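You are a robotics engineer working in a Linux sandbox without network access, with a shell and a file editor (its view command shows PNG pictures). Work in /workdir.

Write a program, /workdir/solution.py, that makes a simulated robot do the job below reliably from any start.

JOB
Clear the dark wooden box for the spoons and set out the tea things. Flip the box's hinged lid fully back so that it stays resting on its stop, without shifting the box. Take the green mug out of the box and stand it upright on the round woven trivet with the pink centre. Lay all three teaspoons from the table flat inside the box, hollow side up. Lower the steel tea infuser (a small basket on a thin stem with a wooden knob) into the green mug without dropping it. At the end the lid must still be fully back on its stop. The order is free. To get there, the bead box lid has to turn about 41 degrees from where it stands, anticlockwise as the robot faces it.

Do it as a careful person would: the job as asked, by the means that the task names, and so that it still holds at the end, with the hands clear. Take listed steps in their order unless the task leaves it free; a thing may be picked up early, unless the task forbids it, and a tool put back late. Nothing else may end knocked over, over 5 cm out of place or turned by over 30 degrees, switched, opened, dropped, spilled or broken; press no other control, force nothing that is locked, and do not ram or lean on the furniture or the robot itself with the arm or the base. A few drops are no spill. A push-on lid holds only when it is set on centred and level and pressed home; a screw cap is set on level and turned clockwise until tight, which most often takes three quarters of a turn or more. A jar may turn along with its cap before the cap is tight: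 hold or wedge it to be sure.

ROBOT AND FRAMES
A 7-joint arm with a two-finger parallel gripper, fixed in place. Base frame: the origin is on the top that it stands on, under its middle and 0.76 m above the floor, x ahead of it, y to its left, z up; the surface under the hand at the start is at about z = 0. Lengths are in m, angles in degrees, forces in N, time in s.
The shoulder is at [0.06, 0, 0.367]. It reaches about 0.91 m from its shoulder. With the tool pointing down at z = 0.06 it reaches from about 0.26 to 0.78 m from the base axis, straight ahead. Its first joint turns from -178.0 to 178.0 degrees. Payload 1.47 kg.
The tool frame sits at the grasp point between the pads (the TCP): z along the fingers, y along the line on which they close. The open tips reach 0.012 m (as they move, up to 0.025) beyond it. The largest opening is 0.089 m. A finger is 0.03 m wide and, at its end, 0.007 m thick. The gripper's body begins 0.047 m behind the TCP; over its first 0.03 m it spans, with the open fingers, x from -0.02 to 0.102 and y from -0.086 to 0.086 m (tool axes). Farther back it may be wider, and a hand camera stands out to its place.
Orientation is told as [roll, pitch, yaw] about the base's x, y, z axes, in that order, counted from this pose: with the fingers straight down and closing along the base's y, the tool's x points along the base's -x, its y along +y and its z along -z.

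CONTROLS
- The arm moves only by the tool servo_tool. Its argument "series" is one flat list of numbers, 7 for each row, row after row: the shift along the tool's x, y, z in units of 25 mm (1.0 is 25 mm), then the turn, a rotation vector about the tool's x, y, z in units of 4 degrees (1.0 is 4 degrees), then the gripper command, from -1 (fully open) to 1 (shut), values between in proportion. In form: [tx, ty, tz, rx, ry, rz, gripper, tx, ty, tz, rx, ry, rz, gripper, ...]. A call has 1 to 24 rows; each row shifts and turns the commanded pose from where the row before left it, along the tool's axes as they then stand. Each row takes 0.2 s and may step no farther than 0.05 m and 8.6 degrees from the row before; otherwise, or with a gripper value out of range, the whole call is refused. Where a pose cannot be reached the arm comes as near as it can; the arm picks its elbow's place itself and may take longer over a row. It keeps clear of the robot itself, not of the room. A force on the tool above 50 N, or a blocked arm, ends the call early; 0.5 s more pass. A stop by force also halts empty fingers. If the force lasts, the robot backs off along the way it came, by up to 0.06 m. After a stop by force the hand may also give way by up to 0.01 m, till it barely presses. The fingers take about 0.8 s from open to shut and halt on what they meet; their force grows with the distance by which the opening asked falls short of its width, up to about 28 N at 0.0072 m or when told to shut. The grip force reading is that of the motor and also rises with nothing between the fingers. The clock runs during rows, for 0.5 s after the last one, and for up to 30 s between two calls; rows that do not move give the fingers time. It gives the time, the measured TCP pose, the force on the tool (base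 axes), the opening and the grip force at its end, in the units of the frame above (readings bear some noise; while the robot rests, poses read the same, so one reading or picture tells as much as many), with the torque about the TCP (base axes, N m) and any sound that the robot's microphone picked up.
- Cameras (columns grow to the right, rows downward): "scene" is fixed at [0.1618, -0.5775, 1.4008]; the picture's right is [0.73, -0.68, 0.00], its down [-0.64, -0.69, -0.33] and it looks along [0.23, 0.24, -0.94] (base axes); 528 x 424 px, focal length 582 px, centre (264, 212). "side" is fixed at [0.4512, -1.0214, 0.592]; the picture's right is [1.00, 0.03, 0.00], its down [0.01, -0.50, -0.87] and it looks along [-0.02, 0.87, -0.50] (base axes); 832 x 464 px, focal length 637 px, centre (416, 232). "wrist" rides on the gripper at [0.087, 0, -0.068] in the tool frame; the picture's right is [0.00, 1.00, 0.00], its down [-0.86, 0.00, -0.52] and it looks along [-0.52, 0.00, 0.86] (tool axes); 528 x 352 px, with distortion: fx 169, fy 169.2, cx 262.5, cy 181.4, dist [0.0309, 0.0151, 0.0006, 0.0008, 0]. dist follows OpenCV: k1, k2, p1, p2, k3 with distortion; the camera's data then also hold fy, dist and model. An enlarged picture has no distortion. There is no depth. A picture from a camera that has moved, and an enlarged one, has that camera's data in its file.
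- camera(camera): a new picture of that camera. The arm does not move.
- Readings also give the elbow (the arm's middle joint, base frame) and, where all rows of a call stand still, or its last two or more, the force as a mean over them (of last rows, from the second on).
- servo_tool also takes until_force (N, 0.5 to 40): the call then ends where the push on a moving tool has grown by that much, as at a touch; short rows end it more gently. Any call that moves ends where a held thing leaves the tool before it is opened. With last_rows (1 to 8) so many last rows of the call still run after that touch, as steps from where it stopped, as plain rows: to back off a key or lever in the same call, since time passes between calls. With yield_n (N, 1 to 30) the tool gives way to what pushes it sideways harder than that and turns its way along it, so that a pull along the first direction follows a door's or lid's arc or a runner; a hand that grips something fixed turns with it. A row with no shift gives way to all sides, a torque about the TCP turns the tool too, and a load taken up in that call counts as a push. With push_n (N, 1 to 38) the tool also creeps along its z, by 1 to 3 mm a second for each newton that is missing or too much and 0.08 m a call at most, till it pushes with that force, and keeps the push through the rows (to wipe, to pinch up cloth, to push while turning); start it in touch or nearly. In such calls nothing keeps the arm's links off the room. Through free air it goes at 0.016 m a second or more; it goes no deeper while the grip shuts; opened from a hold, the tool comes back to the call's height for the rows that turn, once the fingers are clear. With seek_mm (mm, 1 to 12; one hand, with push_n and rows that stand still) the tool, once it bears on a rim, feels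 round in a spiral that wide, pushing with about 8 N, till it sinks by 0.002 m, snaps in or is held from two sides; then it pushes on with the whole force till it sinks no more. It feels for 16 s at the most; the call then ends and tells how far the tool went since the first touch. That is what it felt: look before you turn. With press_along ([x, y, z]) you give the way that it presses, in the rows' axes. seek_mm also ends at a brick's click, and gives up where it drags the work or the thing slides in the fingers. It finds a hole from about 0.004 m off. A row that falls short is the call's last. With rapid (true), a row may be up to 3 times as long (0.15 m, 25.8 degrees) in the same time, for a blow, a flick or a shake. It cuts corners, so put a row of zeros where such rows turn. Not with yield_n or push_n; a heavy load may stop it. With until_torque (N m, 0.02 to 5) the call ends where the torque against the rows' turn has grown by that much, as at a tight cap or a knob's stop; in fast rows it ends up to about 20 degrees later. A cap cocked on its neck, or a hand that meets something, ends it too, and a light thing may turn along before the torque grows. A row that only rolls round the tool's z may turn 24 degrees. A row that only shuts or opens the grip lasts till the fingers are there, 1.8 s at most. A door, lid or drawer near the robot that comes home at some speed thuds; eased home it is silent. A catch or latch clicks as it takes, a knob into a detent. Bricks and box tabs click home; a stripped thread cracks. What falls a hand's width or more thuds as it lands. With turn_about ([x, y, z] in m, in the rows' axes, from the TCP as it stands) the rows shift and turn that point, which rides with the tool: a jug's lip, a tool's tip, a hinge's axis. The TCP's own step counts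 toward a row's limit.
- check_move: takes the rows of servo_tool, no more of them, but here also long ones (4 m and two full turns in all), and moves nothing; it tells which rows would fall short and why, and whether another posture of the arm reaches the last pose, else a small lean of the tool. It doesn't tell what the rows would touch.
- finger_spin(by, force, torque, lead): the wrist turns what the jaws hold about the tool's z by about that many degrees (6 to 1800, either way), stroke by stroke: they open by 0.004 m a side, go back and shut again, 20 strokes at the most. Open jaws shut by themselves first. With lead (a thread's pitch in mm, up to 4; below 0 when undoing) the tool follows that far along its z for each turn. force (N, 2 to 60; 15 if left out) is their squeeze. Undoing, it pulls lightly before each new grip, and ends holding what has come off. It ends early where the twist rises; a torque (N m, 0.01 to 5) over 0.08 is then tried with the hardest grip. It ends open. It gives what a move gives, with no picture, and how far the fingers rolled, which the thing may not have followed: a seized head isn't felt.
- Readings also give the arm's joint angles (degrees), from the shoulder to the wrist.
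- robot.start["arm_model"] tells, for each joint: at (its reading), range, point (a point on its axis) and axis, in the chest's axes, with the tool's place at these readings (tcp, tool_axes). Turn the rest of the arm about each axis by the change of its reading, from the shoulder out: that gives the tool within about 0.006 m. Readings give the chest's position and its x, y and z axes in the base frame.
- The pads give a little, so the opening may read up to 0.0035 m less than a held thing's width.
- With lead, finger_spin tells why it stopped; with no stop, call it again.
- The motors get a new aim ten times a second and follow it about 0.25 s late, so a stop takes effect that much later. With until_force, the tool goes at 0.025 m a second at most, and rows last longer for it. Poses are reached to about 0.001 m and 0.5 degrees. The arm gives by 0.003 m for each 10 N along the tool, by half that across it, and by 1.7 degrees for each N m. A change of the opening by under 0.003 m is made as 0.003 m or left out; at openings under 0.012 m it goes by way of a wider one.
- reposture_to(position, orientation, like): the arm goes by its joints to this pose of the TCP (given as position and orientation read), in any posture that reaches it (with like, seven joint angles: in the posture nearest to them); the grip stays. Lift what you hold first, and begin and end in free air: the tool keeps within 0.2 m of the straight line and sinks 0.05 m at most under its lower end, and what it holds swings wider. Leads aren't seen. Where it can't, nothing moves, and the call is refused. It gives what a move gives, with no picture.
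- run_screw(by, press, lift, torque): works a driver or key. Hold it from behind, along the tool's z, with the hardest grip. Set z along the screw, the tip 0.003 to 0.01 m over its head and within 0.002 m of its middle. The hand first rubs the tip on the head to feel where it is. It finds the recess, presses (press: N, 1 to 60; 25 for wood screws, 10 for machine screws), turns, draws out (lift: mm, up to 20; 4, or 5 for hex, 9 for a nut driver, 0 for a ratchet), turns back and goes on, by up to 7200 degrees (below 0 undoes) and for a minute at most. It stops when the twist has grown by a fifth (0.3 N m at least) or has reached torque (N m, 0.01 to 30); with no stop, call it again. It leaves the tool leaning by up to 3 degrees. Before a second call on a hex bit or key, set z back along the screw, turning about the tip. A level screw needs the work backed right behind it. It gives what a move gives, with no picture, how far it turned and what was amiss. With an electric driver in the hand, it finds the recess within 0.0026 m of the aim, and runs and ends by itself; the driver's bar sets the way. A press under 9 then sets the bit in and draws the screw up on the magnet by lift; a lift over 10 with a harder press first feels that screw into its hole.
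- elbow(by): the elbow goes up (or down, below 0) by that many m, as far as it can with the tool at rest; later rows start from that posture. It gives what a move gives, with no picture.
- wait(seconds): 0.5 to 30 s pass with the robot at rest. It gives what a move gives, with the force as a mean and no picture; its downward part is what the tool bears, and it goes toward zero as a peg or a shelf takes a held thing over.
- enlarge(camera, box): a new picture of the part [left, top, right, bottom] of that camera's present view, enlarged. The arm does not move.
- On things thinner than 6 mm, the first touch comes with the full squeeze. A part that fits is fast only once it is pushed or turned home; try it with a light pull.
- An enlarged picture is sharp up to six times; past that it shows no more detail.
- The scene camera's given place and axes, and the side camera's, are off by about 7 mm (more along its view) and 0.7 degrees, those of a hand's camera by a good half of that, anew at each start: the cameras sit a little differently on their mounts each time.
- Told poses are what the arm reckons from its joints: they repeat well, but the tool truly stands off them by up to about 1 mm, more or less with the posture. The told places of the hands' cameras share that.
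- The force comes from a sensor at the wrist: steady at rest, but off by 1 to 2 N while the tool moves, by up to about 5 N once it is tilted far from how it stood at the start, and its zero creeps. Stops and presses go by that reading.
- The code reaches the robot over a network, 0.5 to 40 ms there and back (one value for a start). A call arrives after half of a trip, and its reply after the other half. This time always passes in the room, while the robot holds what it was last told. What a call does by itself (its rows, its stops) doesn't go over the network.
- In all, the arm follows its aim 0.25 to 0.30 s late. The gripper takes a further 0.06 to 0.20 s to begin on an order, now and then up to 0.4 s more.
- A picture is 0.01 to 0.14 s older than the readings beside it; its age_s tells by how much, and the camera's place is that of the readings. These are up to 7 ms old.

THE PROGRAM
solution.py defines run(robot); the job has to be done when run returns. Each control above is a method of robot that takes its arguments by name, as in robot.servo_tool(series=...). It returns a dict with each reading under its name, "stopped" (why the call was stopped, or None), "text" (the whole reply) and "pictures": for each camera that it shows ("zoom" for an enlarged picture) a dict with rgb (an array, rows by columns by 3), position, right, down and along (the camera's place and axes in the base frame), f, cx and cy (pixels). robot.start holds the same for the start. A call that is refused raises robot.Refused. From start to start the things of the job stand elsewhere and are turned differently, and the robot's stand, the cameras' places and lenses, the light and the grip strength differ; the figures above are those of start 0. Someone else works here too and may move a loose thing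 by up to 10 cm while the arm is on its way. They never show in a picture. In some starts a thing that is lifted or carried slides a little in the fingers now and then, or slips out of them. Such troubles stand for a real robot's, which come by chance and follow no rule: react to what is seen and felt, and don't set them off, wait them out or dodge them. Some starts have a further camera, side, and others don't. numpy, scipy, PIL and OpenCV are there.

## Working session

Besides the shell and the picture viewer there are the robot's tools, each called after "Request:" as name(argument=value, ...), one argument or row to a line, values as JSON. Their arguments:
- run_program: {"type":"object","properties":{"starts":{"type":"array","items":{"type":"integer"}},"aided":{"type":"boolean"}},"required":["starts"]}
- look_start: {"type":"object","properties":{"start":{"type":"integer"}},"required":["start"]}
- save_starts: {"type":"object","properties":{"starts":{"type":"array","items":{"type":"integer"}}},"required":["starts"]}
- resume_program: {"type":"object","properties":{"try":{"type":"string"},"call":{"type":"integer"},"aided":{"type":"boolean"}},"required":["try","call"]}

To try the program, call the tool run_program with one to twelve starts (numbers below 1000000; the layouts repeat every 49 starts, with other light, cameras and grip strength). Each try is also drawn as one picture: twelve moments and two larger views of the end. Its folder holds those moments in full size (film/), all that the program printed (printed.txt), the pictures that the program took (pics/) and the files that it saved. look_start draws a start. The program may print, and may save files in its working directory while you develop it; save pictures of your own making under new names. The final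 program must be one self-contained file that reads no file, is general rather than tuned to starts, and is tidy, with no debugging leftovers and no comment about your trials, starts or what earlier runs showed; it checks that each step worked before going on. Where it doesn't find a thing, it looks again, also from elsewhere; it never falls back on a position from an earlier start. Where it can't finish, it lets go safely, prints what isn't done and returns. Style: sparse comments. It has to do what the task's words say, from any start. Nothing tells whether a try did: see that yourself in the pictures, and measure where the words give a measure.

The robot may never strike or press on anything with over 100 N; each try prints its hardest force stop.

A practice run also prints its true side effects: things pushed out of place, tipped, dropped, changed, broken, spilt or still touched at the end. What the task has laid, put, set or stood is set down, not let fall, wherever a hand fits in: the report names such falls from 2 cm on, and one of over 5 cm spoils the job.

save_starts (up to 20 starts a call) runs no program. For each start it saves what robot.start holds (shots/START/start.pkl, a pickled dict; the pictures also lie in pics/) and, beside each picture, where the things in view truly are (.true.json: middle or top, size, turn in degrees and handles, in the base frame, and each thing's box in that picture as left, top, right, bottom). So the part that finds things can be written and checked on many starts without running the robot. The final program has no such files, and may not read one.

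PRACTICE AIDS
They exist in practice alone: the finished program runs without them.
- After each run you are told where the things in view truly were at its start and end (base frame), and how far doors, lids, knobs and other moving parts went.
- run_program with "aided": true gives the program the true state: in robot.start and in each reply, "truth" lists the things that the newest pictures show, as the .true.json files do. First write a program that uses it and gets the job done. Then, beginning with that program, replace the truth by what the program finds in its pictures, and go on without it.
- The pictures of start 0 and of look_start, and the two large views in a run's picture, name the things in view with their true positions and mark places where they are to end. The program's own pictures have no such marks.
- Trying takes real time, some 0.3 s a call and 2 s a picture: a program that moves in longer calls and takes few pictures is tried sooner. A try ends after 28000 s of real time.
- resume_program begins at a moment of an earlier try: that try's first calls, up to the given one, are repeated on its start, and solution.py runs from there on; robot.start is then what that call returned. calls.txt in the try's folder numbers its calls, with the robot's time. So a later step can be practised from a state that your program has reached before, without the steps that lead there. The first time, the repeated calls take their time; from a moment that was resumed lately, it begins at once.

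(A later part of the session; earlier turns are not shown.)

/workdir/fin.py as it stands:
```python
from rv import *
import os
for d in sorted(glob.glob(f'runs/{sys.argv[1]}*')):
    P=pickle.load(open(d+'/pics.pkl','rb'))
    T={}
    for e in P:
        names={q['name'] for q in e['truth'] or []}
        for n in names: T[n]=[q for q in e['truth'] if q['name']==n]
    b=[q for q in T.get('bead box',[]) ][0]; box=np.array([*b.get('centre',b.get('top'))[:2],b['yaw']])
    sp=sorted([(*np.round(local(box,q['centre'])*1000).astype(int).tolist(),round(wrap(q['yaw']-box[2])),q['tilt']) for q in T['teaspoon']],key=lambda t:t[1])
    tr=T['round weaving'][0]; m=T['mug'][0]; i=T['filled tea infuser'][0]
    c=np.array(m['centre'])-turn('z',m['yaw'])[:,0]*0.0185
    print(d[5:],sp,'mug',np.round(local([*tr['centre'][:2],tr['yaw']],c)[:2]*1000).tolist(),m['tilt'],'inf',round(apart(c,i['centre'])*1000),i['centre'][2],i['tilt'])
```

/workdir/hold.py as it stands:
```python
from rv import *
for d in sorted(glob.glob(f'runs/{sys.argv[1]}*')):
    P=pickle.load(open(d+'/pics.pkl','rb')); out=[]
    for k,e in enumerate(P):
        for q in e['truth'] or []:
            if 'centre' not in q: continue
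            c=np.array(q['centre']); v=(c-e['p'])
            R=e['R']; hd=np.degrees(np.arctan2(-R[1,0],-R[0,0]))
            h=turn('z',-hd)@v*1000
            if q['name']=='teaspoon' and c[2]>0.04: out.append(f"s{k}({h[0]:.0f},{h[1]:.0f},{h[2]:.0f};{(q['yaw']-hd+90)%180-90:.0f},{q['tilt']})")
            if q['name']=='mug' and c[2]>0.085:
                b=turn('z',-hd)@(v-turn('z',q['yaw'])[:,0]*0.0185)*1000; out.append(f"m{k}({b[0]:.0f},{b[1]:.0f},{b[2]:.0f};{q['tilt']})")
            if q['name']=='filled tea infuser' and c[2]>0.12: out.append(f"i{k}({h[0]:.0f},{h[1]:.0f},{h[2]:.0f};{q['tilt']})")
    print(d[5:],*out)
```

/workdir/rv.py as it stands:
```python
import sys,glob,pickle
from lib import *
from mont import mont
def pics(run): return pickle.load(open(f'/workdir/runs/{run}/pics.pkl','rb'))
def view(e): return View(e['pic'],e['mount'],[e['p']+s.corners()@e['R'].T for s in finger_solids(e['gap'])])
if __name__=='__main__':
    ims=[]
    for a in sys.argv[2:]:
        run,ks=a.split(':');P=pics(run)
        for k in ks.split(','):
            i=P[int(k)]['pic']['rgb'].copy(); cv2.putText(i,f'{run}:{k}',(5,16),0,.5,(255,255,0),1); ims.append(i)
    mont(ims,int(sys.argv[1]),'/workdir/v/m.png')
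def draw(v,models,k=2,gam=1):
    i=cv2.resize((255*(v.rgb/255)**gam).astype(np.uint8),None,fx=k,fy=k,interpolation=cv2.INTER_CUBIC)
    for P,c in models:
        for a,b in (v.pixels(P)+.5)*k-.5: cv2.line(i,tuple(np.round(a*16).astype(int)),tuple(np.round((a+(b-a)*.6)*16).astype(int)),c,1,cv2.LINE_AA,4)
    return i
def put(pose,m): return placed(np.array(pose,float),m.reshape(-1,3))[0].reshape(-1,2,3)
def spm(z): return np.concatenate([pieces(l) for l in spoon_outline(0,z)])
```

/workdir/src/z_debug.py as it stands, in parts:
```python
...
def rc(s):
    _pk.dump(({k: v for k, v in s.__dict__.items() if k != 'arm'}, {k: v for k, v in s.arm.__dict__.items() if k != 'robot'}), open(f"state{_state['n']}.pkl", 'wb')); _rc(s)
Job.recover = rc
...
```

Request:
run_program(
  starts=[8,13,14,15,16,17,18,19,20,33,41,48],
  aided=true,
)

```text
start 8: the program ran to its end; ended at 261 s after 171 calls; force stops 0; side effects: none; picture: runs/013_start8/film.png
truly, at the start (base frame, m): bead box lid middle [0.569, -0.421, 0.124], turned to 58.6 degrees (shut 0.0, open 100.0); mug middle [0.547, -0.44, 0.054], turned -45.0 degrees; round weaving middle [0.547, -0.071, 0.021], turned -45.0 degrees; teaspoon middle [0.278, -0.163, 0.007], turned -88.0 degrees; bead box top [0.545, -0.445, 0.006], turned -45.0 degrees; teaspoon middle [0.319, -0.44, 0.007], turned 160.0 degrees; teaspoon middle [0.33, -0.34, 0.007], turned -48.0 degrees; filled tea infuser middle [0.814, -0.15, 0.07], turned -145.0 degrees; thick speckled yarn middle [0.399, -0.031, 0.007]; short speckled yarn middle [0.429, -0.027, 0.005]; slate yarn middle [0.411, -0.027, 0.003]; charcoal yarn middle [0.414, -0.022, 0.004]; long speckled yarn middle [0.422, -0.018, 0.006]; blue-grey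 yarn middle [0.403, 0.001, 0.005]; ten-centimetre embroidery hoop middle [0.606, -0.165, 0.005], turned 114.0 degrees; ten-centimetre embroidery hoop outer ring middle [0.61, -0.163, 0.005], turned 114.0 degrees
truly, at the end (base frame, m): bead box lid middle [0.608, -0.382, 0.132], turned to 100.0 degrees (shut 0.0, open 100.0); mug middle [0.565, -0.083, 0.068], turned -46.0 degrees; round weaving middle [0.547, -0.079, 0.016], turned -46.0 degrees; teaspoon middle [0.526, -0.438, 0.013], turned -45.0 degrees; bead box top [0.545, -0.445, 0.006], turned -45.0 degrees; teaspoon middle [0.508, -0.455, 0.013], turned 135.0 degrees; teaspoon middle [0.571, -0.448, 0.013], turned -45.0 degrees; filled tea infuser middle [0.549, -0.064, 0.096], turned 159.0 degrees; bead box middle [0.545, -0.445, 0.028], turned -45.0 degrees; row counter middle [0.718, -0.428, 0.01], turned -45.0 degrees; ten-centimetre embroidery hoop middle [0.605, -0.17, 0.005], turned 116.0 degrees; ten-centimetre embroidery hoop outer ring middle [0.609, -0.168, 0.005], turned 116.0 degrees; smallest embroidery hoop middle [0.702, -0.214, 0.014], turned 55.0 degrees; smallest embroidery hoop outer ring middle [0.705, -0.217, 0.014], turned 55.0 degrees; plain bamboo ring middle [0.702, -0.211, 0.005], turned -45.0 degrees; smallest embroidery hoop screw middle [0.745, -0.237, 0.014], turned to 0.0 degrees (shut 0.0, open 360.0)
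truly, parts that move: bead box lid turns from 0 (shut) to 100 (open) degrees: 58.6 at the start, 58.6 to 100 on the way, 100 at the end; warmer power key slides from 0 (shut) to 2 (open) mm: -0 at the start, -0 to -0 on the way, -0 at the end; tea bag tag turns from -35 (shut) to 35 (open) degrees: 1.2 at the start, 0.1 to 1.2 on the way, 0.1 at the end; smallest embroidery hoop screw turns from 0 (shut) to 360 (open) degrees: 0 at the start, 0 to 0 on the way, 0 at the end; ten-centimetre embroidery hoop screw turns from 0 (shut) to 360 (open) degrees: 0 at the start, 0 to 0 on the way, 0 at the end; pattern book cover turns from 0 (shut) to 175 (open) degrees: -0 at the start, -0 to -0 on the way, -0 at the end; small spray bottle trigger turns from 0 (shut) to 20 (open) degrees: -0 at the start, -0 to -0 on the way, -0 at the end; count key slides from 0 (shut) to 3 (open) mm: -0 at the start, -0 to -0 on the way, -0 at the end
All done.
clock 261.1 real 1518 cpu 26

start 13: the program ran to its end; ended at 278 s after 173 calls; force stops 0; side effects: none; picture: runs/013_start13/film.png
truly, at the start (base frame, m): bead box lid middle [0.7, 0.105, 0.124], turned to 58.6 degrees (shut 0.0, open 100.0); mug middle [0.698, 0.075, 0.054], turned 0.0 degrees; round weaving middle [0.437, 0.336, 0.021], turned 0.0 degrees; teaspoon middle [0.505, -0.071, 0.007], turned 138.0 degrees; bead box top [0.7, 0.07, 0.006], turned 0.0 degrees; teaspoon middle [0.395, -0.087, 0.007], turned 99.0 degrees; teaspoon middle [0.441, 0.172, 0.007], turned 176.0 degrees; filled tea infuser middle [0.792, 0.293, 0.07], turned -169.0 degrees; tea bag tag middle [0.302, 0.418, 0.063], turned to 1.2 degrees (shut -35.0, open 35.0); cream mug middle [0.332, 0.444, 0.061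], turned 0.0 degrees; blue-grey yarn middle [0.284, 0.286, 0.005]; long speckled yarn middle [0.311, 0.286, 0.006]; thick speckled yarn middle [0.304, 0.26, 0.007]; charcoal yarn middle [0.309, 0.277, 0.004]; short speckled yarn middle [0.323, 0.284, 0.005]; slate yarn middle [0.309, 0.271, 0.003]
truly, at the end (base frame, m): bead box lid middle [0.7, 0.159, 0.132], turned to 100.0 degrees (shut 0.0, open 100.0); mug middle [0.454, 0.346, 0.07], turned 0.0 degrees; round weaving middle [0.437, 0.337, 0.019], turned 0.0 degrees; teaspoon middle [0.678, 0.037, 0.013], turned 179.0 degrees; bead box top [0.7, 0.07, 0.006], turned 0.0 degrees; teaspoon middle [0.68, 0.087, 0.013], turned 179.0 degrees; teaspoon middle [0.719, 0.061, 0.013], turned 179.0 degrees; filled tea infuser middle [0.434, 0.346, 0.099], turned 152.0 degrees; bead box middle [0.7, 0.07, 0.028], turned 0.0 degrees; count key middle [0.81, 0.189, 0.02], slid to -0.0 (shut 0.0, open 0.003); row counter middle [0.81, 0.205, 0.01], turned 0.0 degrees; red clear key middle [0.825, 0.223, 0.02], slid to -0.0 (shut 0.0, open 0.003); ten-centimetre embroidery hoop middle [0.545, 0.312, 0.005], turned 159.0 degrees; ten-centimetre embroidery hoop outer ring middle [0.546, 0.316, 0.005], turned 159.0 degrees; smallest embroidery hoop middle [0.648, 0.344, 0.014], turned 100.0 degrees; smallest embroidery hoop outer ring middle [0.652, 0.345, 0.014], turned 100.0 degrees
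truly, parts that move: bead box lid turns from 0 (shut) to 100 (open) degrees: 58.6 at the start, 58.6 to 100 on the way, 100 at the end; tea bag tag turns from -35 (shut) to 35 (open) degrees: 1.2 at the start, 0.1 to 1.2 on the way, 0.1 at the end; count key slides from 0 (shut) to 3 (open) mm: -0 at the start, -0 to -0 on the way, -0 at the end; smallest embroidery hoop screw turns from 0 (shut) to 360 (open) degrees: 0 at the start, 0 to 0 on the way, 0 at the end; ten-centimetre embroidery hoop screw turns from 0 (shut) to 360 (open) degrees: 0 at the start, 0 to 0 on the way, 0 at the end; red clear key slides from 0 (shut) to 3 (open) mm: -0 at the start, -0 to -0 on the way, -0 at the end
All done.
clock 277.6 real 1548 cpu 27

start 14: the program ran to its end; ended at 274 s after 176 calls; force stops 0; side effects: none; picture: runs/013_start14/film.png
truly, at the start (base frame, m): bead box lid middle [0.569, -0.421, 0.124], turned to 58.6 degrees (shut 0.0, open 100.0); mug middle [0.546, -0.44, 0.054], turned -45.0 degrees; round weaving middle [0.547, -0.071, 0.021], turned -45.0 degrees; teaspoon middle [0.449, -0.547, 0.007], turned 127.0 degrees; bead box top [0.545, -0.445, 0.006], turned -45.0 degrees; teaspoon middle [0.193, -0.131, 0.007], turned -21.0 degrees; teaspoon middle [0.284, -0.194, 0.007], turned 53.0 degrees; filled tea infuser middle [0.826, -0.245, 0.07], turned -94.0 degrees; thick speckled yarn middle [0.399, -0.032, 0.007]; short speckled yarn middle [0.429, -0.027, 0.005]; slate yarn middle [0.411, -0.027, 0.003]; long speckled yarn middle [0.422, -0.018, 0.006]; charcoal yarn middle [0.414, -0.022, 0.004]; ten-centimetre embroidery hoop middle [0.605, -0.165, 0.005], turned 114.0 degrees; ten-centimetre embroidery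 hoop outer ring middle [0.61, -0.163, 0.005], turned 114.0 degrees; blue-grey yarn middle [0.403, 0.001, 0.005]
truly, at the end (base frame, m): bead box lid middle [0.608, -0.382, 0.132], turned to 100.0 degrees (shut 0.0, open 100.0); mug middle [0.564, -0.077, 0.071], turned -44.0 degrees; round weaving middle [0.547, -0.071, 0.018], turned -45.0 degrees; teaspoon middle [0.504, -0.457, 0.013], turned 135.0 degrees; bead box top [0.545, -0.445, 0.006], turned -45.0 degrees; teaspoon middle [0.516, -0.431, 0.013], turned -45.0 degrees; teaspoon middle [0.542, -0.42, 0.013], turned 134.0 degrees; filled tea infuser middle [0.544, -0.062, 0.099], turned -143.0 degrees; bead box middle [0.545, -0.445, 0.028], turned -45.0 degrees; count key middle [0.706, -0.439, 0.02], slid to -0.0 (shut 0.0, open 0.003); row counter middle [0.718, -0.428, 0.01], turned -45.0 degrees; red clear key middle [0.741, -0.425, 0.02], slid to -0.0 (shut 0.0, open 0.003); ten-centimetre embroidery hoop middle [0.606, -0.165, 0.005], turned 114.0 degrees; ten-centimetre embroidery hoop outer ring middle [0.61, -0.163, 0.005], turned 114.0 degrees; smallest embroidery hoop middle [0.702, -0.214, 0.014], turned 55.0 degrees; smallest embroidery hoop outer ring middle [0.705, -0.217, 0.014], turned 55.0 degrees
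truly, parts that move: bead box lid turns from 0 (shut) to 100 (open) degrees: 58.6 at the start, 58.6 to 100 on the way, 100 at the end; tea bag tag turns from -35 (shut) to 35 (open) degrees: 1.2 at the start, -0 to 1.2 on the way, 0 at the end; warmer power key slides from 0 (shut) to 2 (open) mm: -0 at the start, -0 to -0 on the way, -0 at the end; smallest embroidery hoop screw turns from 0 (shut) to 360 (open) degrees: 0 at the start, 0 to 0 on the way, 0 at the end; ten-centimetre embroidery hoop screw turns from 0 (shut) to 360 (open) degrees: 0 at the start, 0 to 0 on the way, 0 at the end; pattern book cover turns from 0 (shut) to 175 (open) degrees: -0 at the start, -0 to -0 on the way, -0 at the end; small spray bottle trigger turns from 0 (shut) to 20 (open) degrees: -0 at the start, -0 to -0 on the way, -0 at the end; count key slides from 0 (shut) to 3 (open) mm: -0 at the start, -0 to -0 on the way, -0 at the end
All done.
clock 274.2 real 1592 cpu 28

start 15: the program ran to its end; ended at 281 s after 173 calls; force stops 0; side effects: none; picture: runs/013_start15/film.png
truly, at the start (base frame, m): bead box lid middle [0.7, 0.105, 0.124], turned to 58.6 degrees (shut 0.0, open 100.0); mug middle [0.698, 0.075, 0.054], turned 0.0 degrees; round weaving middle [0.437, 0.336, 0.021], turned 0.0 degrees; teaspoon middle [0.262, -0.019, 0.007], turned 77.0 degrees; bead box top [0.7, 0.07, 0.006], turned 0.0 degrees; teaspoon middle [0.458, -0.085, 0.007], turned -115.0 degrees; teaspoon middle [0.335, 0.139, 0.007], turned 121.0 degrees; filled tea infuser middle [0.784, 0.35, 0.07], turned -54.0 degrees; tea bag tag middle [0.302, 0.418, 0.063], turned to 1.2 degrees (shut -35.0, open 35.0); cream mug middle [0.332, 0.444, 0.061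], turned 0.0 degrees; blue-grey yarn middle [0.284, 0.286, 0.005]; long speckled yarn middle [0.311, 0.286, 0.006]; thick speckled yarn middle [0.304, 0.26, 0.007]; charcoal yarn middle [0.309, 0.277, 0.004]; slate yarn middle [0.309, 0.271, 0.003]; short speckled yarn middle [0.323, 0.284, 0.005]
truly, at the end (base frame, m): bead box lid middle [0.7, 0.159, 0.132], turned to 100.0 degrees (shut 0.0, open 100.0); mug middle [0.455, 0.345, 0.07], turned 1.0 degrees; round weaving middle [0.438, 0.337, 0.019], turned 0.0 degrees; teaspoon middle [0.722, 0.036, 0.013], turned 0.0 degrees; bead box top [0.7, 0.07, 0.006], turned 0.0 degrees; teaspoon middle [0.724, 0.062, 0.013], turned 180.0 degrees; teaspoon middle [0.68, 0.087, 0.013], turned -180.0 degrees; filled tea infuser middle [0.435, 0.345, 0.099], turned -98.0 degrees; bead box middle [0.7, 0.07, 0.028], turned 0.0 degrees; count key middle [0.81, 0.189, 0.02], slid to -0.0 (shut 0.0, open 0.003); row counter middle [0.81, 0.205, 0.01], turned 0.0 degrees; red clear key middle [0.825, 0.223, 0.02], slid to -0.0 (shut 0.0, open 0.003); ten-centimetre embroidery hoop middle [0.545, 0.312, 0.005], turned 159.0 degrees; ten-centimetre embroidery hoop outer ring middle [0.547, 0.316, 0.005], turned 159.0 degrees; smallest embroidery hoop middle [0.648, 0.344, 0.014], turned 100.0 degrees; smallest embroidery hoop outer ring middle [0.652, 0.345, 0.014], turned 100.0 degrees
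truly, parts that move: bead box lid turns from 0 (shut) to 100 (open) degrees: 58.6 at the start, 58.6 to 100 on the way, 100 at the end; tea bag tag turns from -35 (shut) to 35 (open) degrees: 1.2 at the start, -1 to 1.2 on the way, -0.2 at the end; smallest embroidery hoop screw turns from 0 (shut) to 360 (open) degrees: 0 at the start, 0 to 0 on the way, 0 at the end; ten-centimetre embroidery hoop screw turns from 0 (shut) to 360 (open) degrees: 0 at the start, 0 to 0 on the way, 0 at the end; count key slides from 0 (shut) to 3 (open) mm: -0 at the start, -0 to -0 on the way, -0 at the end; red clear key slides from 0 (shut) to 3 (open) mm: -0 at the start, -0 to -0 on the way, -0 at the end
All done.
clock 281.1 real 1656 cpu 24

start 16: the program ran to its end; ended at 276 s after 172 calls; force stops 0; side effects: none; picture: runs/013_start16/film.png
truly, at the start (base frame, m): bead box lid middle [0.7, 0.105, 0.124], turned to 58.6 degrees (shut 0.0, open 100.0); mug middle [0.698, 0.075, 0.054], turned 0.0 degrees; round weaving middle [0.437, 0.336, 0.021], turned 0.0 degrees; teaspoon middle [0.467, -0.039, 0.007], turned 104.0 degrees; bead box top [0.7, 0.07, 0.006], turned 0.0 degrees; teaspoon middle [0.267, -0.063, 0.007], turned -32.0 degrees; teaspoon middle [0.48, 0.152, 0.007], turned 41.0 degrees; filled tea infuser middle [0.728, 0.449, 0.07], turned 24.0 degrees; coral yarn ball middle [0.558, 0.422, 0.056], turned 0.0 degrees; ten-centimetre embroidery hoop middle [0.545, 0.312, 0.005], turned 159.0 degrees; ten-centimetre embroidery hoop outer ring middle [0.546, 0.316, 0.005], turned 159.0 degrees
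truly, at the end (base frame, m): bead box lid middle [0.7, 0.159, 0.132], turned to 100.0 degrees (shut 0.0, open 100.0); mug middle [0.456, 0.346, 0.07], turned -1.0 degrees; round weaving middle [0.437, 0.337, 0.019], turned 0.0 degrees; teaspoon middle [0.681, 0.037, 0.013], turned 179.0 degrees; bead box top [0.7, 0.07, 0.006], turned 0.0 degrees; teaspoon middle [0.721, 0.088, 0.013], turned 0.0 degrees; teaspoon middle [0.68, 0.062, 0.013], turned -1.0 degrees; filled tea infuser middle [0.437, 0.346, 0.099], turned -27.0 degrees; bead box middle [0.7, 0.07, 0.028], turned 0.0 degrees; row counter middle [0.81, 0.205, 0.01], turned 0.0 degrees; ten-centimetre embroidery hoop middle [0.545, 0.312, 0.005], turned 159.0 degrees; ten-centimetre embroidery hoop outer ring middle [0.547, 0.316, 0.005], turned 159.0 degrees; smallest embroidery hoop middle [0.648, 0.344, 0.014], turned 100.0 degrees; smallest embroidery hoop outer ring middle [0.652, 0.345, 0.014], turned 100.0 degrees; plain bamboo ring middle [0.646, 0.346, 0.005], turned 0.0 degrees; smallest embroidery hoop screw middle [0.695, 0.359, 0.014], turned to 0.0 degrees (shut 0.0, open 360.0)
truly, parts that move: bead box lid turns from 0 (shut) to 100 (open) degrees: 58.6 at the start, 58.6 to 100 on the way, 100 at the end; tea bag tag turns from -35 (shut) to 35 (open) degrees: 1.2 at the start, -1.2 to 1.2 on the way, -0.2 at the end; count key slides from 0 (shut) to 3 (open) mm: -0 at the start, -0 to -0 on the way, -0 at the end; smallest embroidery hoop screw turns from 0 (shut) to 360 (open) degrees: 0 at the start, 0 to 0 on the way, 0 at the end; ten-centimetre embroidery hoop screw turns from 0 (shut) to 360 (open) degrees: 0 at the start, 0 to 0 on the way, 0 at the end; red clear key slides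 from 0 (shut) to 3 (open) mm: -0 at the start, -0 to -0 on the way, -0 at the end
All done.
clock 275.7 real 1604 cpu 26

start 17: the program ran to its end; ended at 271 s after 171 calls; force stops 0; side effects: none; picture: runs/013_start17/film.png
truly, at the start (base frame, m): bead box lid middle [0.569, -0.421, 0.124], turned to 58.6 degrees (shut 0.0, open 100.0); mug middle [0.546, -0.44, 0.054], turned -45.0 degrees; round weaving middle [0.547, -0.071, 0.021], turned -45.0 degrees; teaspoon middle [0.231, -0.187, 0.007], turned 116.0 degrees; bead box top [0.545, -0.445, 0.006], turned -45.0 degrees; teaspoon middle [0.292, -0.422, 0.007], turned -47.0 degrees; teaspoon middle [0.392, -0.209, 0.007], turned 142.0 degrees; filled tea infuser middle [0.555, -0.264, 0.07], turned -75.0 degrees
truly, at the end (base frame, m): bead box lid middle [0.608, -0.382, 0.132], turned to 100.0 degrees (shut 0.0, open 100.0); mug middle [0.567, -0.077, 0.07], turned -44.0 degrees; round weaving middle [0.547, -0.072, 0.019], turned -45.0 degrees; teaspoon middle [0.509, -0.454, 0.013], turned 134.0 degrees; bead box top [0.545, -0.445, 0.006], turned -45.0 degrees; teaspoon middle [0.572, -0.446, 0.013], turned -46.0 degrees; teaspoon middle [0.554, -0.465, 0.013], turned 134.0 degrees; filled tea infuser middle [0.553, -0.063, 0.099], turned -49.0 degrees; bead box middle [0.545, -0.445, 0.028], turned -45.0 degrees; row counter middle [0.718, -0.428, 0.01], turned -45.0 degrees; red clear key middle [0.741, -0.425, 0.02], slid to -0.0 (shut 0.0, open 0.003); ten-centimetre embroidery hoop middle [0.606, -0.165, 0.005], turned 114.0 degrees; ten-centimetre embroidery hoop outer ring middle [0.61, -0.163, 0.005], turned 114.0 degrees; smallest embroidery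 hoop middle [0.702, -0.214, 0.014], turned 55.0 degrees; smallest embroidery hoop outer ring middle [0.705, -0.217, 0.014], turned 55.0 degrees; plain bamboo ring middle [0.702, -0.212, 0.005], turned -45.0 degrees
truly, parts that move: bead box lid turns from 0 (shut) to 100 (open) degrees: 58.6 at the start, 58.6 to 100 on the way, 100 at the end; tea bag tag turns from -35 (shut) to 35 (open) degrees: 1.2 at the start, 0.2 to 1.2 on the way, 0.2 at the end; warmer power key slides from 0 (shut) to 2 (open) mm: -0 at the start, -0 to -0 on the way, -0 at the end; smallest embroidery hoop screw turns from 0 (shut) to 360 (open) degrees: 0 at the start, 0 to 0 on the way, 0 at the end; ten-centimetre embroidery hoop screw turns from 0 (shut) to 360 (open) degrees: 0 at the start, 0 to 0 on the way, 0 at the end; pattern book cover turns from 0 (shut) to 175 (open) degrees: -0 at the start, -0 to -0 on the way, -0 at the end; small spray bottle trigger turns from 0 (shut) to 20 (open) degrees: -0 at the start, -0 to -0 on the way, -0 at the end; count key slides from 0 (shut) to 3 (open) mm: -0 at the start, -0 to -0 on the way, -0 at the end
All done.
clock 271.1 real 1567 cpu 26

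start 18: the program ran to its end; ended at 169 s after 107 calls; force stops 0; side effects: none; picture: runs/013_start18/film.png
truly, at the start (base frame, m): bead box lid middle [0.7, 0.105, 0.124], turned to 58.6 degrees (shut 0.0, open 100.0); mug middle [0.698, 0.075, 0.054], turned 0.0 degrees; round weaving middle [0.437, 0.336, 0.021], turned 0.0 degrees; teaspoon middle [0.607, -0.095, 0.007], turned 163.0 degrees; bead box top [0.7, 0.07, 0.006], turned 0.0 degrees; teaspoon middle [0.266, -0.083, 0.007], turned 83.0 degrees; teaspoon middle [0.498, 0.147, 0.007], turned -30.0 degrees; filled tea infuser middle [0.679, 0.45, 0.07], turned 94.0 degrees; tea bag tag middle [0.302, 0.418, 0.063], turned to 1.2 degrees (shut -35.0, open 35.0); cream mug middle [0.332, 0.444, 0.061], turned 0.0 degrees; coral yarn ball middle [0.558, 0.422, 0.056], turned 0.0 degrees; amber jar candle middle [0.471, 0.484, 0.044], turned -11.0 degrees; short speckled yarn middle [0.323, 0.284, 0.005]; fringed mug rug middle [0.354, 0.431, 0.005], turned 41.0 degrees; long speckled yarn middle [0.311, 0.286, 0.006]; charcoal yarn middle [0.309, 0.277, 0.004]
truly, at the end (base frame, m): bead box lid middle [0.7, 0.159, 0.132], turned to 100.0 degrees (shut 0.0, open 100.0); mug middle [0.457, 0.345, 0.071], turned 0.0 degrees; round weaving middle [0.438, 0.337, 0.019], turned 0.0 degrees; teaspoon middle [0.679, 0.039, 0.013], turned 180.0 degrees; bead box top [0.7, 0.07, 0.006], turned 0.0 degrees; teaspoon middle [0.304, -0.031, 0.007], turned 76.0 degrees; teaspoon middle [0.498, 0.147, 0.007], turned -30.0 degrees; filled tea infuser middle [0.679, 0.45, 0.07], turned 94.0 degrees; weaving comb middle [0.015, 0.156, 0.004], turned 14.0 degrees; thick speckled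 yarn middle [0.304, 0.259, 0.007]; slate yarn middle [0.309, 0.271, 0.003]; charcoal yarn middle [0.309, 0.276, 0.004]; blue-grey yarn middle [0.285, 0.286, 0.005]; short speckled yarn middle [0.323, 0.284, 0.004]; long speckled yarn middle [0.312, 0.286, 0.006]
truly, parts that move: bead box lid turns from 0 (shut) to 100 (open) degrees: 58.6 at the start, 58.6 to 100 on the way, 100 at the end; tea bag tag turns from -35 (shut) to 35 (open) degrees: 1.2 at the start, -0.3 to 1.2 on the way, -0.3 at the end; smallest embroidery hoop screw turns from 0 (shut) to 360 (open) degrees: 0 at the start, 0 to 0 on the way, 0 at the end; ten-centimetre embroidery hoop screw turns from 0 (shut) to 360 (open) degrees: 0 at the start, 0 to 0 on the way, 0 at the end; count key slides from 0 (shut) to 3 (open) mm: -0 at the start, -0 to -0 on the way, -0 at the end; red clear key slides from 0 (shut) to 3 (open) mm: -0 at the start, -0 to -0 on the way, -0 at the end
lay spoon 2 in the box: the grip missed
_state['n']}.pkl", 'wb')); _rc(s)
    ~~~~~~~~^^^^^^^^^^^^^^^^^^^^^^^^^^^^^^^^^^^^^^^^^^^^^^^^^^^^^^^^^^^^^^^^^^^^^^^^^^^^^^^^^^^^^^^^^^^^^^^^^^^^^^^^^^^^^^^^^^^^^^^^^^^^^^^^^^^^^^^^^^^^^^^^^^^^^^^^^
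_pickle.PicklingError: Can't pickle <class '<run_path>.View'>: import of module '<run_path>' failed

clock 168.8 real 835 cpu 21

start 19: the program ran to its end; ended at 273 s after 174 calls; force stops 0; side effects: none; picture: runs/013_start19/film.png
truly, at the start (base frame, m): bead box lid middle [0.65, 0.105, 0.124], turned to 58.6 degrees (shut 0.0, open 100.0); mug middle [0.648, 0.075, 0.054], turned 0.0 degrees; round weaving middle [0.387, 0.336, 0.021], turned 0.0 degrees; teaspoon middle [0.385, -0.04, 0.007], turned -112.0 degrees; bead box top [0.65, 0.07, 0.006], turned 0.0 degrees; teaspoon middle [0.242, -0.09, 0.007], turned -38.0 degrees; teaspoon middle [0.361, 0.155, 0.007], turned 144.0 degrees; filled tea infuser middle [0.776, 0.305, 0.07], turned -160.0 degrees
truly, at the end (base frame, m): bead box lid middle [0.65, 0.159, 0.132], turned to 100.0 degrees (shut 0.0, open 100.0); mug middle [0.407, 0.345, 0.07], turned 2.0 degrees; round weaving middle [0.387, 0.336, 0.019], turned 0.0 degrees; teaspoon middle [0.631, 0.036, 0.013], turned -180.0 degrees; bead box top [0.65, 0.07, 0.006], turned 0.0 degrees; teaspoon middle [0.668, 0.086, 0.013], turned -1.0 degrees; teaspoon middle [0.672, 0.062, 0.013], turned -180.0 degrees; filled tea infuser middle [0.387, 0.345, 0.099], turned 164.0 degrees; bead box middle [0.65, 0.07, 0.028], turned 0.0 degrees; count key middle [0.76, 0.189, 0.02], slid to -0.0 (shut 0.0, open 0.003); row counter middle [0.76, 0.205, 0.01], turned 0.0 degrees; red clear key middle [0.775, 0.223, 0.02], slid to -0.0 (shut 0.0, open 0.003); ten-centimetre embroidery hoop middle [0.495, 0.312, 0.005], turned 159.0 degrees; ten-centimetre embroidery hoop outer ring middle [0.496, 0.316, 0.005], turned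 159.0 degrees; smallest embroidery hoop middle [0.598, 0.344, 0.014], turned 100.0 degrees; smallest embroidery hoop outer ring middle [0.602, 0.345, 0.014], turned 100.0 degrees
truly, parts that move: bead box lid turns from 0 (shut) to 100 (open) degrees: 58.6 at the start, 58.6 to 100 on the way, 100 at the end; tea bag tag turns from -35 (shut) to 35 (open) degrees: 1.2 at the start, 0.8 to 1.2 on the way, 0.8 at the end; count key slides from 0 (shut) to 3 (open) mm: -0 at the start, -0 to -0 on the way, -0 at the end; red clear key slides from 0 (shut) to 3 (open) mm: -0 at the start, -0 to -0 on the way, -0 at the end; smallest embroidery hoop screw turns from 0 (shut) to 360 (open) degrees: 0 at the start, 0 to 0 on the way, 0 at the end; ten-centimetre embroidery hoop screw turns from 0 (shut) to 360 (open) degrees: 0 at the start, 0 to 0 on the way, 0 at the end
All done.
clock 272.9 real 420 cpu 25

start 20: the program ran to its end; ended at 284 s after 173 calls; force stops 0; side effects: none; picture: runs/013_start20/film.png
truly, at the start (base frame, m): bead box lid middle [0.498, -0.35, 0.124], turned to 58.6 degrees (shut 0.0, open 100.0); mug middle [0.476, -0.37, 0.054], turned -45.0 degrees; round weaving middle [0.476, -0.001, 0.021], turned -45.0 degrees; teaspoon middle [0.12, -0.206, 0.007], turned 116.0 degrees; teaspoon middle [0.262, -0.38, 0.007], turned -171.0 degrees; teaspoon middle [0.369, -0.15, 0.007], turned -52.0 degrees; filled tea infuser middle [0.752, -0.314, 0.07], turned 63.0 degrees
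truly, at the end (base frame, m): bead box lid middle [0.537, -0.311, 0.132], turned to 100.0 degrees (shut 0.0, open 100.0); mug middle [0.498, -0.005, 0.07], turned -43.0 degrees; round weaving middle [0.478, 0.002, 0.019], turned -46.0 degrees; teaspoon middle [0.439, -0.384, 0.013], turned 134.0 degrees; bead box top [0.474, -0.374, 0.006], turned -45.0 degrees; teaspoon middle [0.472, -0.35, 0.013], turned 135.0 degrees; teaspoon middle [0.454, -0.365, 0.013], turned -46.0 degrees; filled tea infuser middle [0.486, 0.008, 0.1], turned 28.0 degrees; bead box middle [0.474, -0.374, 0.028], turned -45.0 degrees; count key middle [0.636, -0.368, 0.02], slid to -0.0 (shut 0.0, open 0.003); row counter middle [0.647, -0.357, 0.01], turned -45.0 degrees; red clear key middle [0.67, -0.354, 0.02], slid to -0.0 (shut 0.0, open 0.003); ten-centimetre embroidery hoop middle [0.535, -0.094, 0.005], turned 114.0 degrees; ten-centimetre embroidery hoop outer ring middle [0.539, -0.092, 0.005], turned 114.0 degrees; smallest embroidery hoop middle [0.631, -0.144, 0.014], turned 55.0 degrees; smallest embroidery hoop outer ring middle [0.635, -0.146, 0.014], turned 55.0 degrees
truly, parts that move: bead box lid turns from 0 (shut) to 100 (open) degrees: 58.6 at the start, 58.6 to 100 on the way, 100 at the end; tea bag tag turns from -35 (shut) to 35 (open) degrees: 1.2 at the start, 1.2 to 1.3 on the way, 1.2 at the end; ten-centimetre embroidery hoop screw turns from 0 (shut) to 360 (open) degrees: 0 at the start, 0 to 0 on the way, 0 at the end; count key slides from 0 (shut) to 3 (open) mm: -0 at the start, -0 to -0 on the way, -0 at the end; red clear key slides from 0 (shut) to 3 (open) mm: -0 at the start, -0 to -0 on the way, -0 at the end; smallest embroidery hoop screw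 turns from 0 (shut) to 360 (open) degrees: 0 at the start, 0 to 0 on the way, 0 at the end; pattern book cover turns from 0 (shut) to 175 (open) degrees: -0 at the start, -0 to -0 on the way, -0 at the end; small spray bottle trigger turns from 0 (shut) to 20 (open) degrees: -0 at the start, -0 to -0 on the way, -0 at the end
All done.
clock 283.8 real 471 cpu 26

start 33: the program ran to its end; ended at 341 s after 238 calls; force stops 0; side effects: none; picture: runs/013_start33/film.png
truly, at the start (base frame, m): bead box lid middle [0.7, 0.105, 0.124], turned to 58.6 degrees (shut 0.0, open 100.0); mug middle [0.698, 0.075, 0.054], turned 0.0 degrees; round weaving middle [0.437, 0.336, 0.021], turned 0.0 degrees; teaspoon middle [0.403, 0.109, 0.007], turned -123.0 degrees; bead box top [0.7, 0.07, 0.006], turned 0.0 degrees; teaspoon middle [0.393, -0.072, 0.007], turned 134.0 degrees; teaspoon middle [0.59, 0.174, 0.007], turned 6.0 degrees; filled tea infuser middle [0.699, 0.209, 0.07], turned -91.0 degrees
truly, at the end (base frame, m): bead box lid middle [0.7, 0.159, 0.132], turned to 100.0 degrees (shut 0.0, open 100.0); mug middle [0.455, 0.345, 0.071], turned 0.0 degrees; round weaving middle [0.437, 0.336, 0.019], turned 0.0 degrees; teaspoon middle [0.682, 0.038, 0.013], turned -178.0 degrees; bead box top [0.7, 0.07, 0.006], turned 0.0 degrees; teaspoon middle [0.682, 0.088, 0.013], turned -180.0 degrees; teaspoon middle [0.591, 0.171, 0.007], turned 6.0 degrees; filled tea infuser middle [0.48, -0.001, 0.07], turned -110.0 degrees; cream mug middle [0.333, 0.443, 0.06], turned 0.0 degrees; tea bag tag middle [0.304, 0.417, 0.062], turned to -0.2 degrees (shut -35.0, open 35.0); amber jar candle middle [0.471, 0.484, 0.044], turned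 -11.0 degrees; coral yarn ball middle [0.558, 0.422, 0.056], turned 0.0 degrees; fringed mug rug middle [0.354, 0.432, 0.003], turned 41.0 degrees; orange thread spool middle [0.363, 0.688, 0.034], turned 0.0 degrees; black stitched pin cushion middle [0.244, 0.667, 0.035], turned 27.0 degrees; ten-centimetre embroidery hoop screw middle [0.559, 0.367, 0.005], turned to 0.0 degrees (shut 0.0, open 360.0)
truly, parts that move: bead box lid turns from 0 (shut) to 100 (open) degrees: 58.6 at the start, 58.6 to 100 on the way, 100 at the end; tea bag tag turns from -35 (shut) to 35 (open) degrees: 1.2 at the start, -0.9 to 1.2 on the way, -0.2 at the end; smallest embroidery hoop screw turns from 0 (shut) to 360 (open) degrees: 0 at the start, 0 to 0 on the way, 0 at the end; ten-centimetre embroidery hoop screw turns from 0 (shut) to 360 (open) degrees: 0 at the start, 0 to 0 on the way, 0 at the end; count key slides from 0 (shut) to 3 (open) mm: -0 at the start, -0 to -0 on the way, -0 at the end; red clear key slides from 0 (shut) to 3 (open) mm: -0 at the start, -0 to -0 on the way, -0 at the end
lay a spoon clear of the lid: the grip missed
lay a spoon clear of the lid: the grip missed
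lay a spoon clear of the lid: the grip missed
lay spoon 3 in the box: no loose spoon was found
_state['n']}.pkl", 'wb')); _rc(s)
    ~~~~~~~~^^^^^^^^^^^^^^^^^^^^^^^^^^^^^^^^^^^^^^^^^^^^^^^^^^^^^^^^^^^^^^^^^^^^^^^^^^^^^^^^^^^^^^^^^^^^^^^^^^^^^^^^^^^^^^^^^^^^^^^^^^^^^^^^^^^^^^^^^^^^^^^^^^^^^^^^^
_pickle.PicklingError: Can't pickle <class '<run_path>.View'>: import of module '<run_path>' failed

clock 340.9 real 1463 cpu 38

start 41: the program ran to its end; ended at 157 s after 102 calls; force stops 0; side effects: none; picture: runs/013_start41/film.png
truly, at the start (base frame, m): bead box lid middle [0.7, 0.105, 0.124], turned to 58.6 degrees (shut 0.0, open 100.0); mug middle [0.698, 0.075, 0.054], turned 0.0 degrees; round weaving middle [0.437, 0.336, 0.021], turned 0.0 degrees; teaspoon middle [0.52, -0.074, 0.007], turned 22.0 degrees; bead box top [0.7, 0.07, 0.006], turned 0.0 degrees; teaspoon middle [0.227, 0.002, 0.007], turned -133.0 degrees; teaspoon middle [0.563, 0.185, 0.007], turned -3.0 degrees; filled tea infuser middle [0.748, 0.302, 0.07], turned -137.0 degrees; thick speckled yarn middle [0.304, 0.26, 0.007]; slate yarn middle [0.309, 0.271, 0.003]; short speckled yarn middle [0.323, 0.284, 0.005]; charcoal yarn middle [0.309, 0.277, 0.004]; long speckled yarn middle [0.311, 0.286, 0.006]; blue-grey yarn middle [0.284, 0.286, 0.005]; ten-centimetre embroidery hoop middle [0.545, 0.312, 0.005], turned 159.0 degrees; ten-centimetre embroidery hoop outer ring middle [0.546, 0.316, 0.005], turned 159.0 degrees
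truly, at the end (base frame, m): bead box lid middle [0.7, 0.159, 0.132], turned to 100.0 degrees (shut 0.0, open 100.0); mug middle [0.457, 0.344, 0.071], turned 1.0 degrees; round weaving middle [0.437, 0.337, 0.019], turned -1.0 degrees; teaspoon middle [0.721, 0.039, 0.013], turned 0.0 degrees; bead box top [0.7, 0.07, 0.006], turned 0.0 degrees; teaspoon middle [0.227, 0.002, 0.007], turned -133.0 degrees; teaspoon middle [0.563, 0.185, 0.007], turned -3.0 degrees; filled tea infuser middle [0.748, 0.302, 0.07], turned -137.0 degrees; tapestry needle middle [0.313, 0.215, 0.001], turned -90.0 degrees; thick speckled yarn middle [0.304, 0.261, 0.006]; weaving comb middle [0.015, 0.156, 0.004], turned 14.0 degrees; slate yarn middle [0.311, 0.273, 0.003]; charcoal yarn middle [0.309, 0.279, 0.004]; blue-grey yarn middle [0.285, 0.287, 0.004]; long speckled yarn middle [0.312, 0.287, 0.006]; short speckled yarn middle [0.323, 0.287, 0.004]
truly, parts that move: bead box lid turns from 0 (shut) to 100 (open) degrees: 58.6 at the start, 58.6 to 100 on the way, 100 at the end; tea bag tag turns from -35 (shut) to 35 (open) degrees: 1.2 at the start, 1.2 to 1.4 on the way, 1.4 at the end; smallest embroidery hoop screw turns from 0 (shut) to 360 (open) degrees: 0 at the start, 0 to 0 on the way, 0 at the end; ten-centimetre embroidery hoop screw turns from 0 (shut) to 360 (open) degrees: 0 at the start, 0 to 0 on the way, 0 at the end; count key slides from 0 (shut) to 3 (open) mm: -0 at the start, -0 to -0 on the way, -0 at the end; red clear key slides from 0 (shut) to 3 (open) mm: -0 at the start, -0 to -0 on the way, -0 at the end
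lay spoon 2 in the box: the arm fell short of its aim
_state['n']}.pkl", 'wb')); _rc(s)
    ~~~~~~~~^^^^^^^^^^^^^^^^^^^^^^^^^^^^^^^^^^^^^^^^^^^^^^^^^^^^^^^^^^^^^^^^^^^^^^^^^^^^^^^^^^^^^^^^^^^^^^^^^^^^^^^^^^^^^^^^^^^^^^^^^^^^^^^^^^^^^^^^^^^^^^^^^^^^^^^^^
_pickle.PicklingError: Can't pickle <class '<run_path>.View'>: import of module '<run_path>' failed

clock 157.5 real 744 cpu 20

start 48: the program ran to its end; ended at 345 s after 214 calls; force stops 0; side effects: none; picture: runs/013_start48/film.png
truly, at the start (base frame, m): bead box lid middle [0.7, 0.105, 0.124], turned to 58.6 degrees (shut 0.0, open 100.0); mug middle [0.698, 0.075, 0.054], turned 0.0 degrees; round weaving middle [0.437, 0.336, 0.021], turned 0.0 degrees; teaspoon middle [0.474, -0.075, 0.007], turned -179.0 degrees; teaspoon middle [0.248, -0.048, 0.007], turned 34.0 degrees; teaspoon middle [0.624, 0.198, 0.007], turned 178.0 degrees; filled tea infuser middle [0.747, 0.451, 0.07], turned 6.0 degrees; thick speckled yarn middle [0.304, 0.26, 0.007]; slate yarn middle [0.309, 0.271, 0.003]; short speckled yarn middle [0.323, 0.284, 0.005]; charcoal yarn middle [0.309, 0.277, 0.004]; long speckled yarn middle [0.311, 0.286, 0.006]; blue-grey yarn middle [0.284, 0.286, 0.005]; tea bag tag middle [0.302, 0.418, 0.063], turned to 1.2 degrees (shut -35.0, open 35.0)
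truly, at the end (base frame, m): bead box lid middle [0.7, 0.159, 0.132], turned to 100.0 degrees (shut 0.0, open 100.0); mug middle [0.456, 0.347, 0.07], turned 1.0 degrees; round weaving middle [0.439, 0.338, 0.019], turned -2.0 degrees; teaspoon middle [0.68, 0.089, 0.013], turned -180.0 degrees; bead box top [0.7, 0.07, 0.006], turned 0.0 degrees; teaspoon middle [0.681, 0.064, 0.013], turned 0.0 degrees; teaspoon middle [0.679, 0.036, 0.013], turned -179.0 degrees; filled tea infuser middle [0.435, 0.343, 0.099], turned -45.0 degrees; bead box middle [0.7, 0.07, 0.028], turned 0.0 degrees; count key middle [0.81, 0.189, 0.02], slid to -0.0 (shut 0.0, open 0.003); row counter middle [0.81, 0.205, 0.01], turned 0.0 degrees; ten-centimetre embroidery hoop middle [0.545, 0.312, 0.005], turned 159.0 degrees; ten-centimetre embroidery hoop outer ring middle [0.547, 0.316, 0.005], turned 159.0 degrees; smallest embroidery hoop middle [0.648, 0.344, 0.014], turned 100.0 degrees; smallest embroidery hoop outer ring middle [0.652, 0.345, 0.014], turned 100.0 degrees; plain bamboo ring middle [0.646, 0.346, 0.005], turned 0.0 degrees
truly, parts that move: bead box lid turns from 0 (shut) to 100 (open) degrees: 58.6 at the start, 58.6 to 100 on the way, 100 at the end; tea bag tag turns from -35 (shut) to 35 (open) degrees: 1.2 at the start, 0.1 to 1.2 on the way, 0.1 at the end; count key slides from 0 (shut) to 3 (open) mm: -0 at the start, -0 to -0 on the way, -0 at the end; smallest embroidery hoop screw turns from 0 (shut) to 360 (open) degrees: 0 at the start, 0 to 0 on the way, 0 at the end; ten-centimetre embroidery hoop screw turns from 0 (shut) to 360 (open) degrees: 0 at the start, 0 to 0 on the way, 0 at the end; red clear key slides from 0 (shut) to 3 (open) mm: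 -0 at the start, -0 to -0 on the way, -0 at the end
lay a spoon clear of the lid: the grip missed
All done.
clock 344.9 real 1720 cpu 28
```

```bash
cd /workdir && sed -i "s/if k != 'arm'}/if k not in ('arm', 'trivet_view')}/" src/z_debug.py; python fin.py 013; python hold.py 013; echo; n=$(grep -n 'fell short' runs/013_start41/log.txt | head -1 | cut -d: -f1); sed -n "$((n-9)),$((n))p" runs/013_start41/log.txt | cut -c1-210; echo;  grep -A14 -m1 '> set_down' runs/013_start8/log.txt | cut -c1-150
```

```text
013_start13 [(-22, -33, 13, 179, 5), (19, -9, 13, 179, 0), (-20, 17, 13, 179, 0)] mug [-2.0, 9.0] 1 inf 2 0.099 1
013_start14 [(-21, -37, 13, -180, 13), (-30, -11, 13, 0, 0), (-20, 16, 13, 179, 0)] mug [-2.0, 7.0] 4 inf 7 0.099 4
013_start15 [(22, -34, 13, 0, 18), (24, -8, 13, -180, 0), (-20, 17, 13, -180, 5)] mug [-1.0, 8.0] 1 inf 2 0.099 1
013_start16 [(-19, -33, 13, 179, 5), (-20, -8, 13, -1, 0), (21, 18, 13, 0, 5)] mug [1.0, 9.0] 1 inf 1 0.099 1
013_start17 [(-19, -32, 13, 179, 5), (21, -8, 13, 179, 0), (20, 18, 13, -1, 13)] mug [-1.0, 10.0] 1 inf 1 0.099 1
013_start18 [(-434, -153, 7, 83, 0), (-21, -31, 13, -180, 5), (-202, 77, 7, -30, 0)] mug [1.0, 8.0] 1 inf 262 0.07 0
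013_start19 [(-19, -34, 13, -180, 5), (22, -8, 13, -180, 5), (18, 16, 13, -1, 5)] mug [2.0, 8.0] 1 inf 2 0.099 1
013_start20 [(-18, -32, 13, 179, 5), (-21, -8, 13, -1, 0), (-18, 16, 13, -180, 0)] mug [0.0, 9.0] 1 inf 2 0.1 1
013_start33 [(-18, -32, 13, -178, 18), (-18, 18, 13, -180, 0), (-109, 101, 7, 6, 18)] mug [-1.0, 9.0] 1 inf 349 0.07 0
013_start41 [(-473, -68, 7, -133, 0), (21, -31, 13, 0, 0), (-137, 115, 7, -3, 0)] mug [1.0, 7.0] 1 inf 312 0.07 0
013_start48 [(-21, -34, 13, -179, 0), (-19, -6, 13, 0, 0), (-20, 19, 13, -180, 18)] mug [-2.0, 9.0] 1 inf 4 0.099 1
013_start8 [(-19, -33, 13, -180, 5), (-18, -8, 13, 0, 0), (21, 16, 13, 0, 5)] mug [-3.0, 10.0] 3 inf 7 0.096 3
013_start13 m18(2,1,-29;0) s22(10,0,-22;-1,3) s26(9,-2,-20;-1,5) s30(10,-0,-21;-2,0) i35(-4,-0,-70;0)
013_start14 m18(1,0,-29;0) s22(8,1,-20;-1,3) s26(8,-1,-20;-0,4) s30(-4,-0,-23;-0,2) s31(-5,-1,-23;-1,2) s32(-5,-0,-23;-0,2) i37(-5,-0,-70;0)
013_start15 m18(2,0,-28;0) s22(-9,1,-21;-0,2) s26(8,-1,-21;-0,2) s30(6,0,-20;0,1) i35(-6,0,-70;0)
013_start16 m18(1,-0,-29;1) s22(7,1,-21;-1,3) s26(-9,-2,-20;-0,5) s30(-9,-0,-20;-1,1) i35(-6,1,-69;0)
013_start17 m18(0,0,-29;0) s22(8,1,-20;-1,2) s26(-7,-0,-21;-1,4) s30(8,0,-20;-1,0) i35(-4,-0,-71;0)
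013_start18 m18(-0,-0,-28;0) s22(8,1,-20;1,4)
013_start19 m18(0,2,-29;0) s22(7,-0,-20;0,3) s26(-6,-2,-22;-1,4) s30(7,-1,-21;0,3) i35(-4,1,-69;0)
013_start20 m18(0,1,-29;0) s22(5,1,-20;-0,4) s26(6,-1,-20;0,3) s30(-7,-0,-20;-0,1) i35(-4,0,-71;0)
013_start33 m31(-0,0,-29;0) s35(5,2,-20;2,20) s39(5,-1,-20;0,2)
013_start41 m18(-1,-0,-30;1) s22(-10,3,-20;-1,3)
013_start48 m23(1,0,-29;0) s27(10,2,-21;1,9) s31(9,-1,-20;1,4) s35(-8,-0,-22;0,3) i40(-5,0,-68;0)
013_start8 m18(1,1,-30;1) s22(8,1,-21;-1,3) s26(-8,-2,-22;-0,4) s30(-11,-0,-22;1,1) i35(-5,0,-70;0)

 151.1 #97   . reposture_to 0  [0.3296, 0.0028, 0.3002] [-0.1, 0.0, -179.3] F [0.2, 0.2, 0.0] [-0.03, 0.04, 0.0] gap 0.0888 q [1.4, -40.1, -0.9, 155.7, -0.5, 64.4, 0.3]    28.9s
 151.9 #98   . servo_tool 1  [0.3301, 0.003, 0.3004] [-0.1, -0.1, -179.3] F [0.4, 0.3, 0.1] [-0.04, 0.05, 0.0] gap 0.0888 q [1.5, -39.9, -0.8, 155.5, -0.5, 64.5, 0.3]    8.1s
 151.9 #99   look 24
 151.9 #99   = find_spoons [[[0.2256, 0.0005, -133.6901] 0.984] [[0.2644, 0.2067, -5.4835] 0.375] [[0.2286, -0.0934, -176.5537] 0.331] [[0.0902, 0.0678, -73.1818] 0.257] [[0.2647, 0.0774, 181.3719] 0.228]]
 151.9 #100   . check_move every row is in reach
 151.9 #100 > pick
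 153.9 #101   . servo_tool 2  [0.33, 0.003, 0.3002] [0.1, 0.0, -179.3] F [0.4, 0.2, 0.0] [-0.02, 0.07, 0.01] gap 0.03 q [1.4, -40.0, -0.6, 155.6, -0.6, 64.4, 0.5]    15.8s
 157.5 #102   . servo_tool 10  [0.2377, 0.007, 0.121] [-0.1, 0.2, -136.7] F [0.6, 0.1, 0.1] [-0.02, 0.1, 0.01] gap 0.03 q [44.7, -71.2, -81.7, 181.1, -82.0, 70.8, 2.6]    38.7s
 157.5 #102   . EXTRA {'out of reach, approached as far as the arm can': "row 9 (row 9: the arm would meet the robot's body; short by 0.008 m and 2.0 degrees)"}
 157.5 #102 !! the arm fell short of its aim

 100.9 #65 > set_down
 103.1 #66   . servo_tool 8 2.5 [0.5592, -0.0632, 0.1085] [0.1, -0.1, 92.9] F [-0.5, 0.2, -2.9] [-0.01, -0.04, 0.0] gap 0.0792 q [-9.8, 27.0, 2.6, 120
 104.8 #67   . servo_tool 15 2.5 [0.5596, -0.063, 0.1046] [0.1, -0.1, 92.9] F [0.0, 0.3, -2.6] [-0.03, 0.01, 0.01] gap 0.0792 q [-9.7, 27.6, 2.5, 120.
 106.2 #68   . servo_tool 2  [0.5593, -0.0634, 0.1047] [-0.1, -0.1, 92.9] F [0.0, 0.4, 0.1] [-0.06, 0.0, 0.0] gap 0.0884 q [-9.8, 27.5, 2.5, 121.0, -2
 107.9 #69   . servo_tool 6  [0.5588, -0.0634, 0.1854] [-0.1, -0.1, 92.9] F [-0.1, 0.1, 0.1] [-0.01, -0.02, 0.01] gap 0.0884 q [-9.7, 17.3, 2.5, 120.0
 109.5 #70   . servo_tool 5  [0.5586, -0.0638, 0.3] [-0.1, -0.1, 92.9] F [-0.1, 0.3, 0.1] [-0.05, -0.02, 0.0] gap 0.0884 q [-9.4, 7.6, 2.2, 112.3, -0.
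 111.8 #71   . reposture_to 0  [0.5589, -0.0636, 0.3002] [-0.1, 0.0, 172.7] F [-0.1, 0.3, 0.2] [-0.05, -0.01, 0.0] gap 0.0884 q [-2.2, 7.8, -5.3, 112.
 112.5 #72   . servo_tool 1  [0.559, -0.0635, 0.3001] [-0.1, 0.0, 172.6] F [0.0, 0.2, 0.2] [-0.03, 0.0, 0.0] gap 0.0884 q [-2.2, 7.8, -5.3, 112.1, 1.0
 112.5 #73   T mug (0.57, -0.075, 0.069) -45.0 1  [0.021, 0.118]
 112.5 #73   T round weaving (0.549, -0.07, 0.018) -46.0 4  [-0.002, 0.039]
 112.5 #73   look 19
 112.5 #73   = find_mug [[0.5579, -0.0618, 316.0] True]
 112.5 #73 > move_spoon
 114.5 #74   . reposture_to 0  [0.3188, -0.4402, 0.3] [0.0, 0.1, 120.5] F [0.2, 0.3, 0.1] [-0.04, 0.02, 0.01] gap 0.0884 q [-56.5, 9.1, -3.2, 110.5, 0
 115.2 #75   . servo_tool 1  [0.3189, -0.4401, 0.2998] [-0.1, 0.1, 120.5] F [0.1, -0.1, 0.4] [0.01, 0.01, 0.0] gap 0.0884 q [-56.5, 9.1, -3.3, 110.4, 
```

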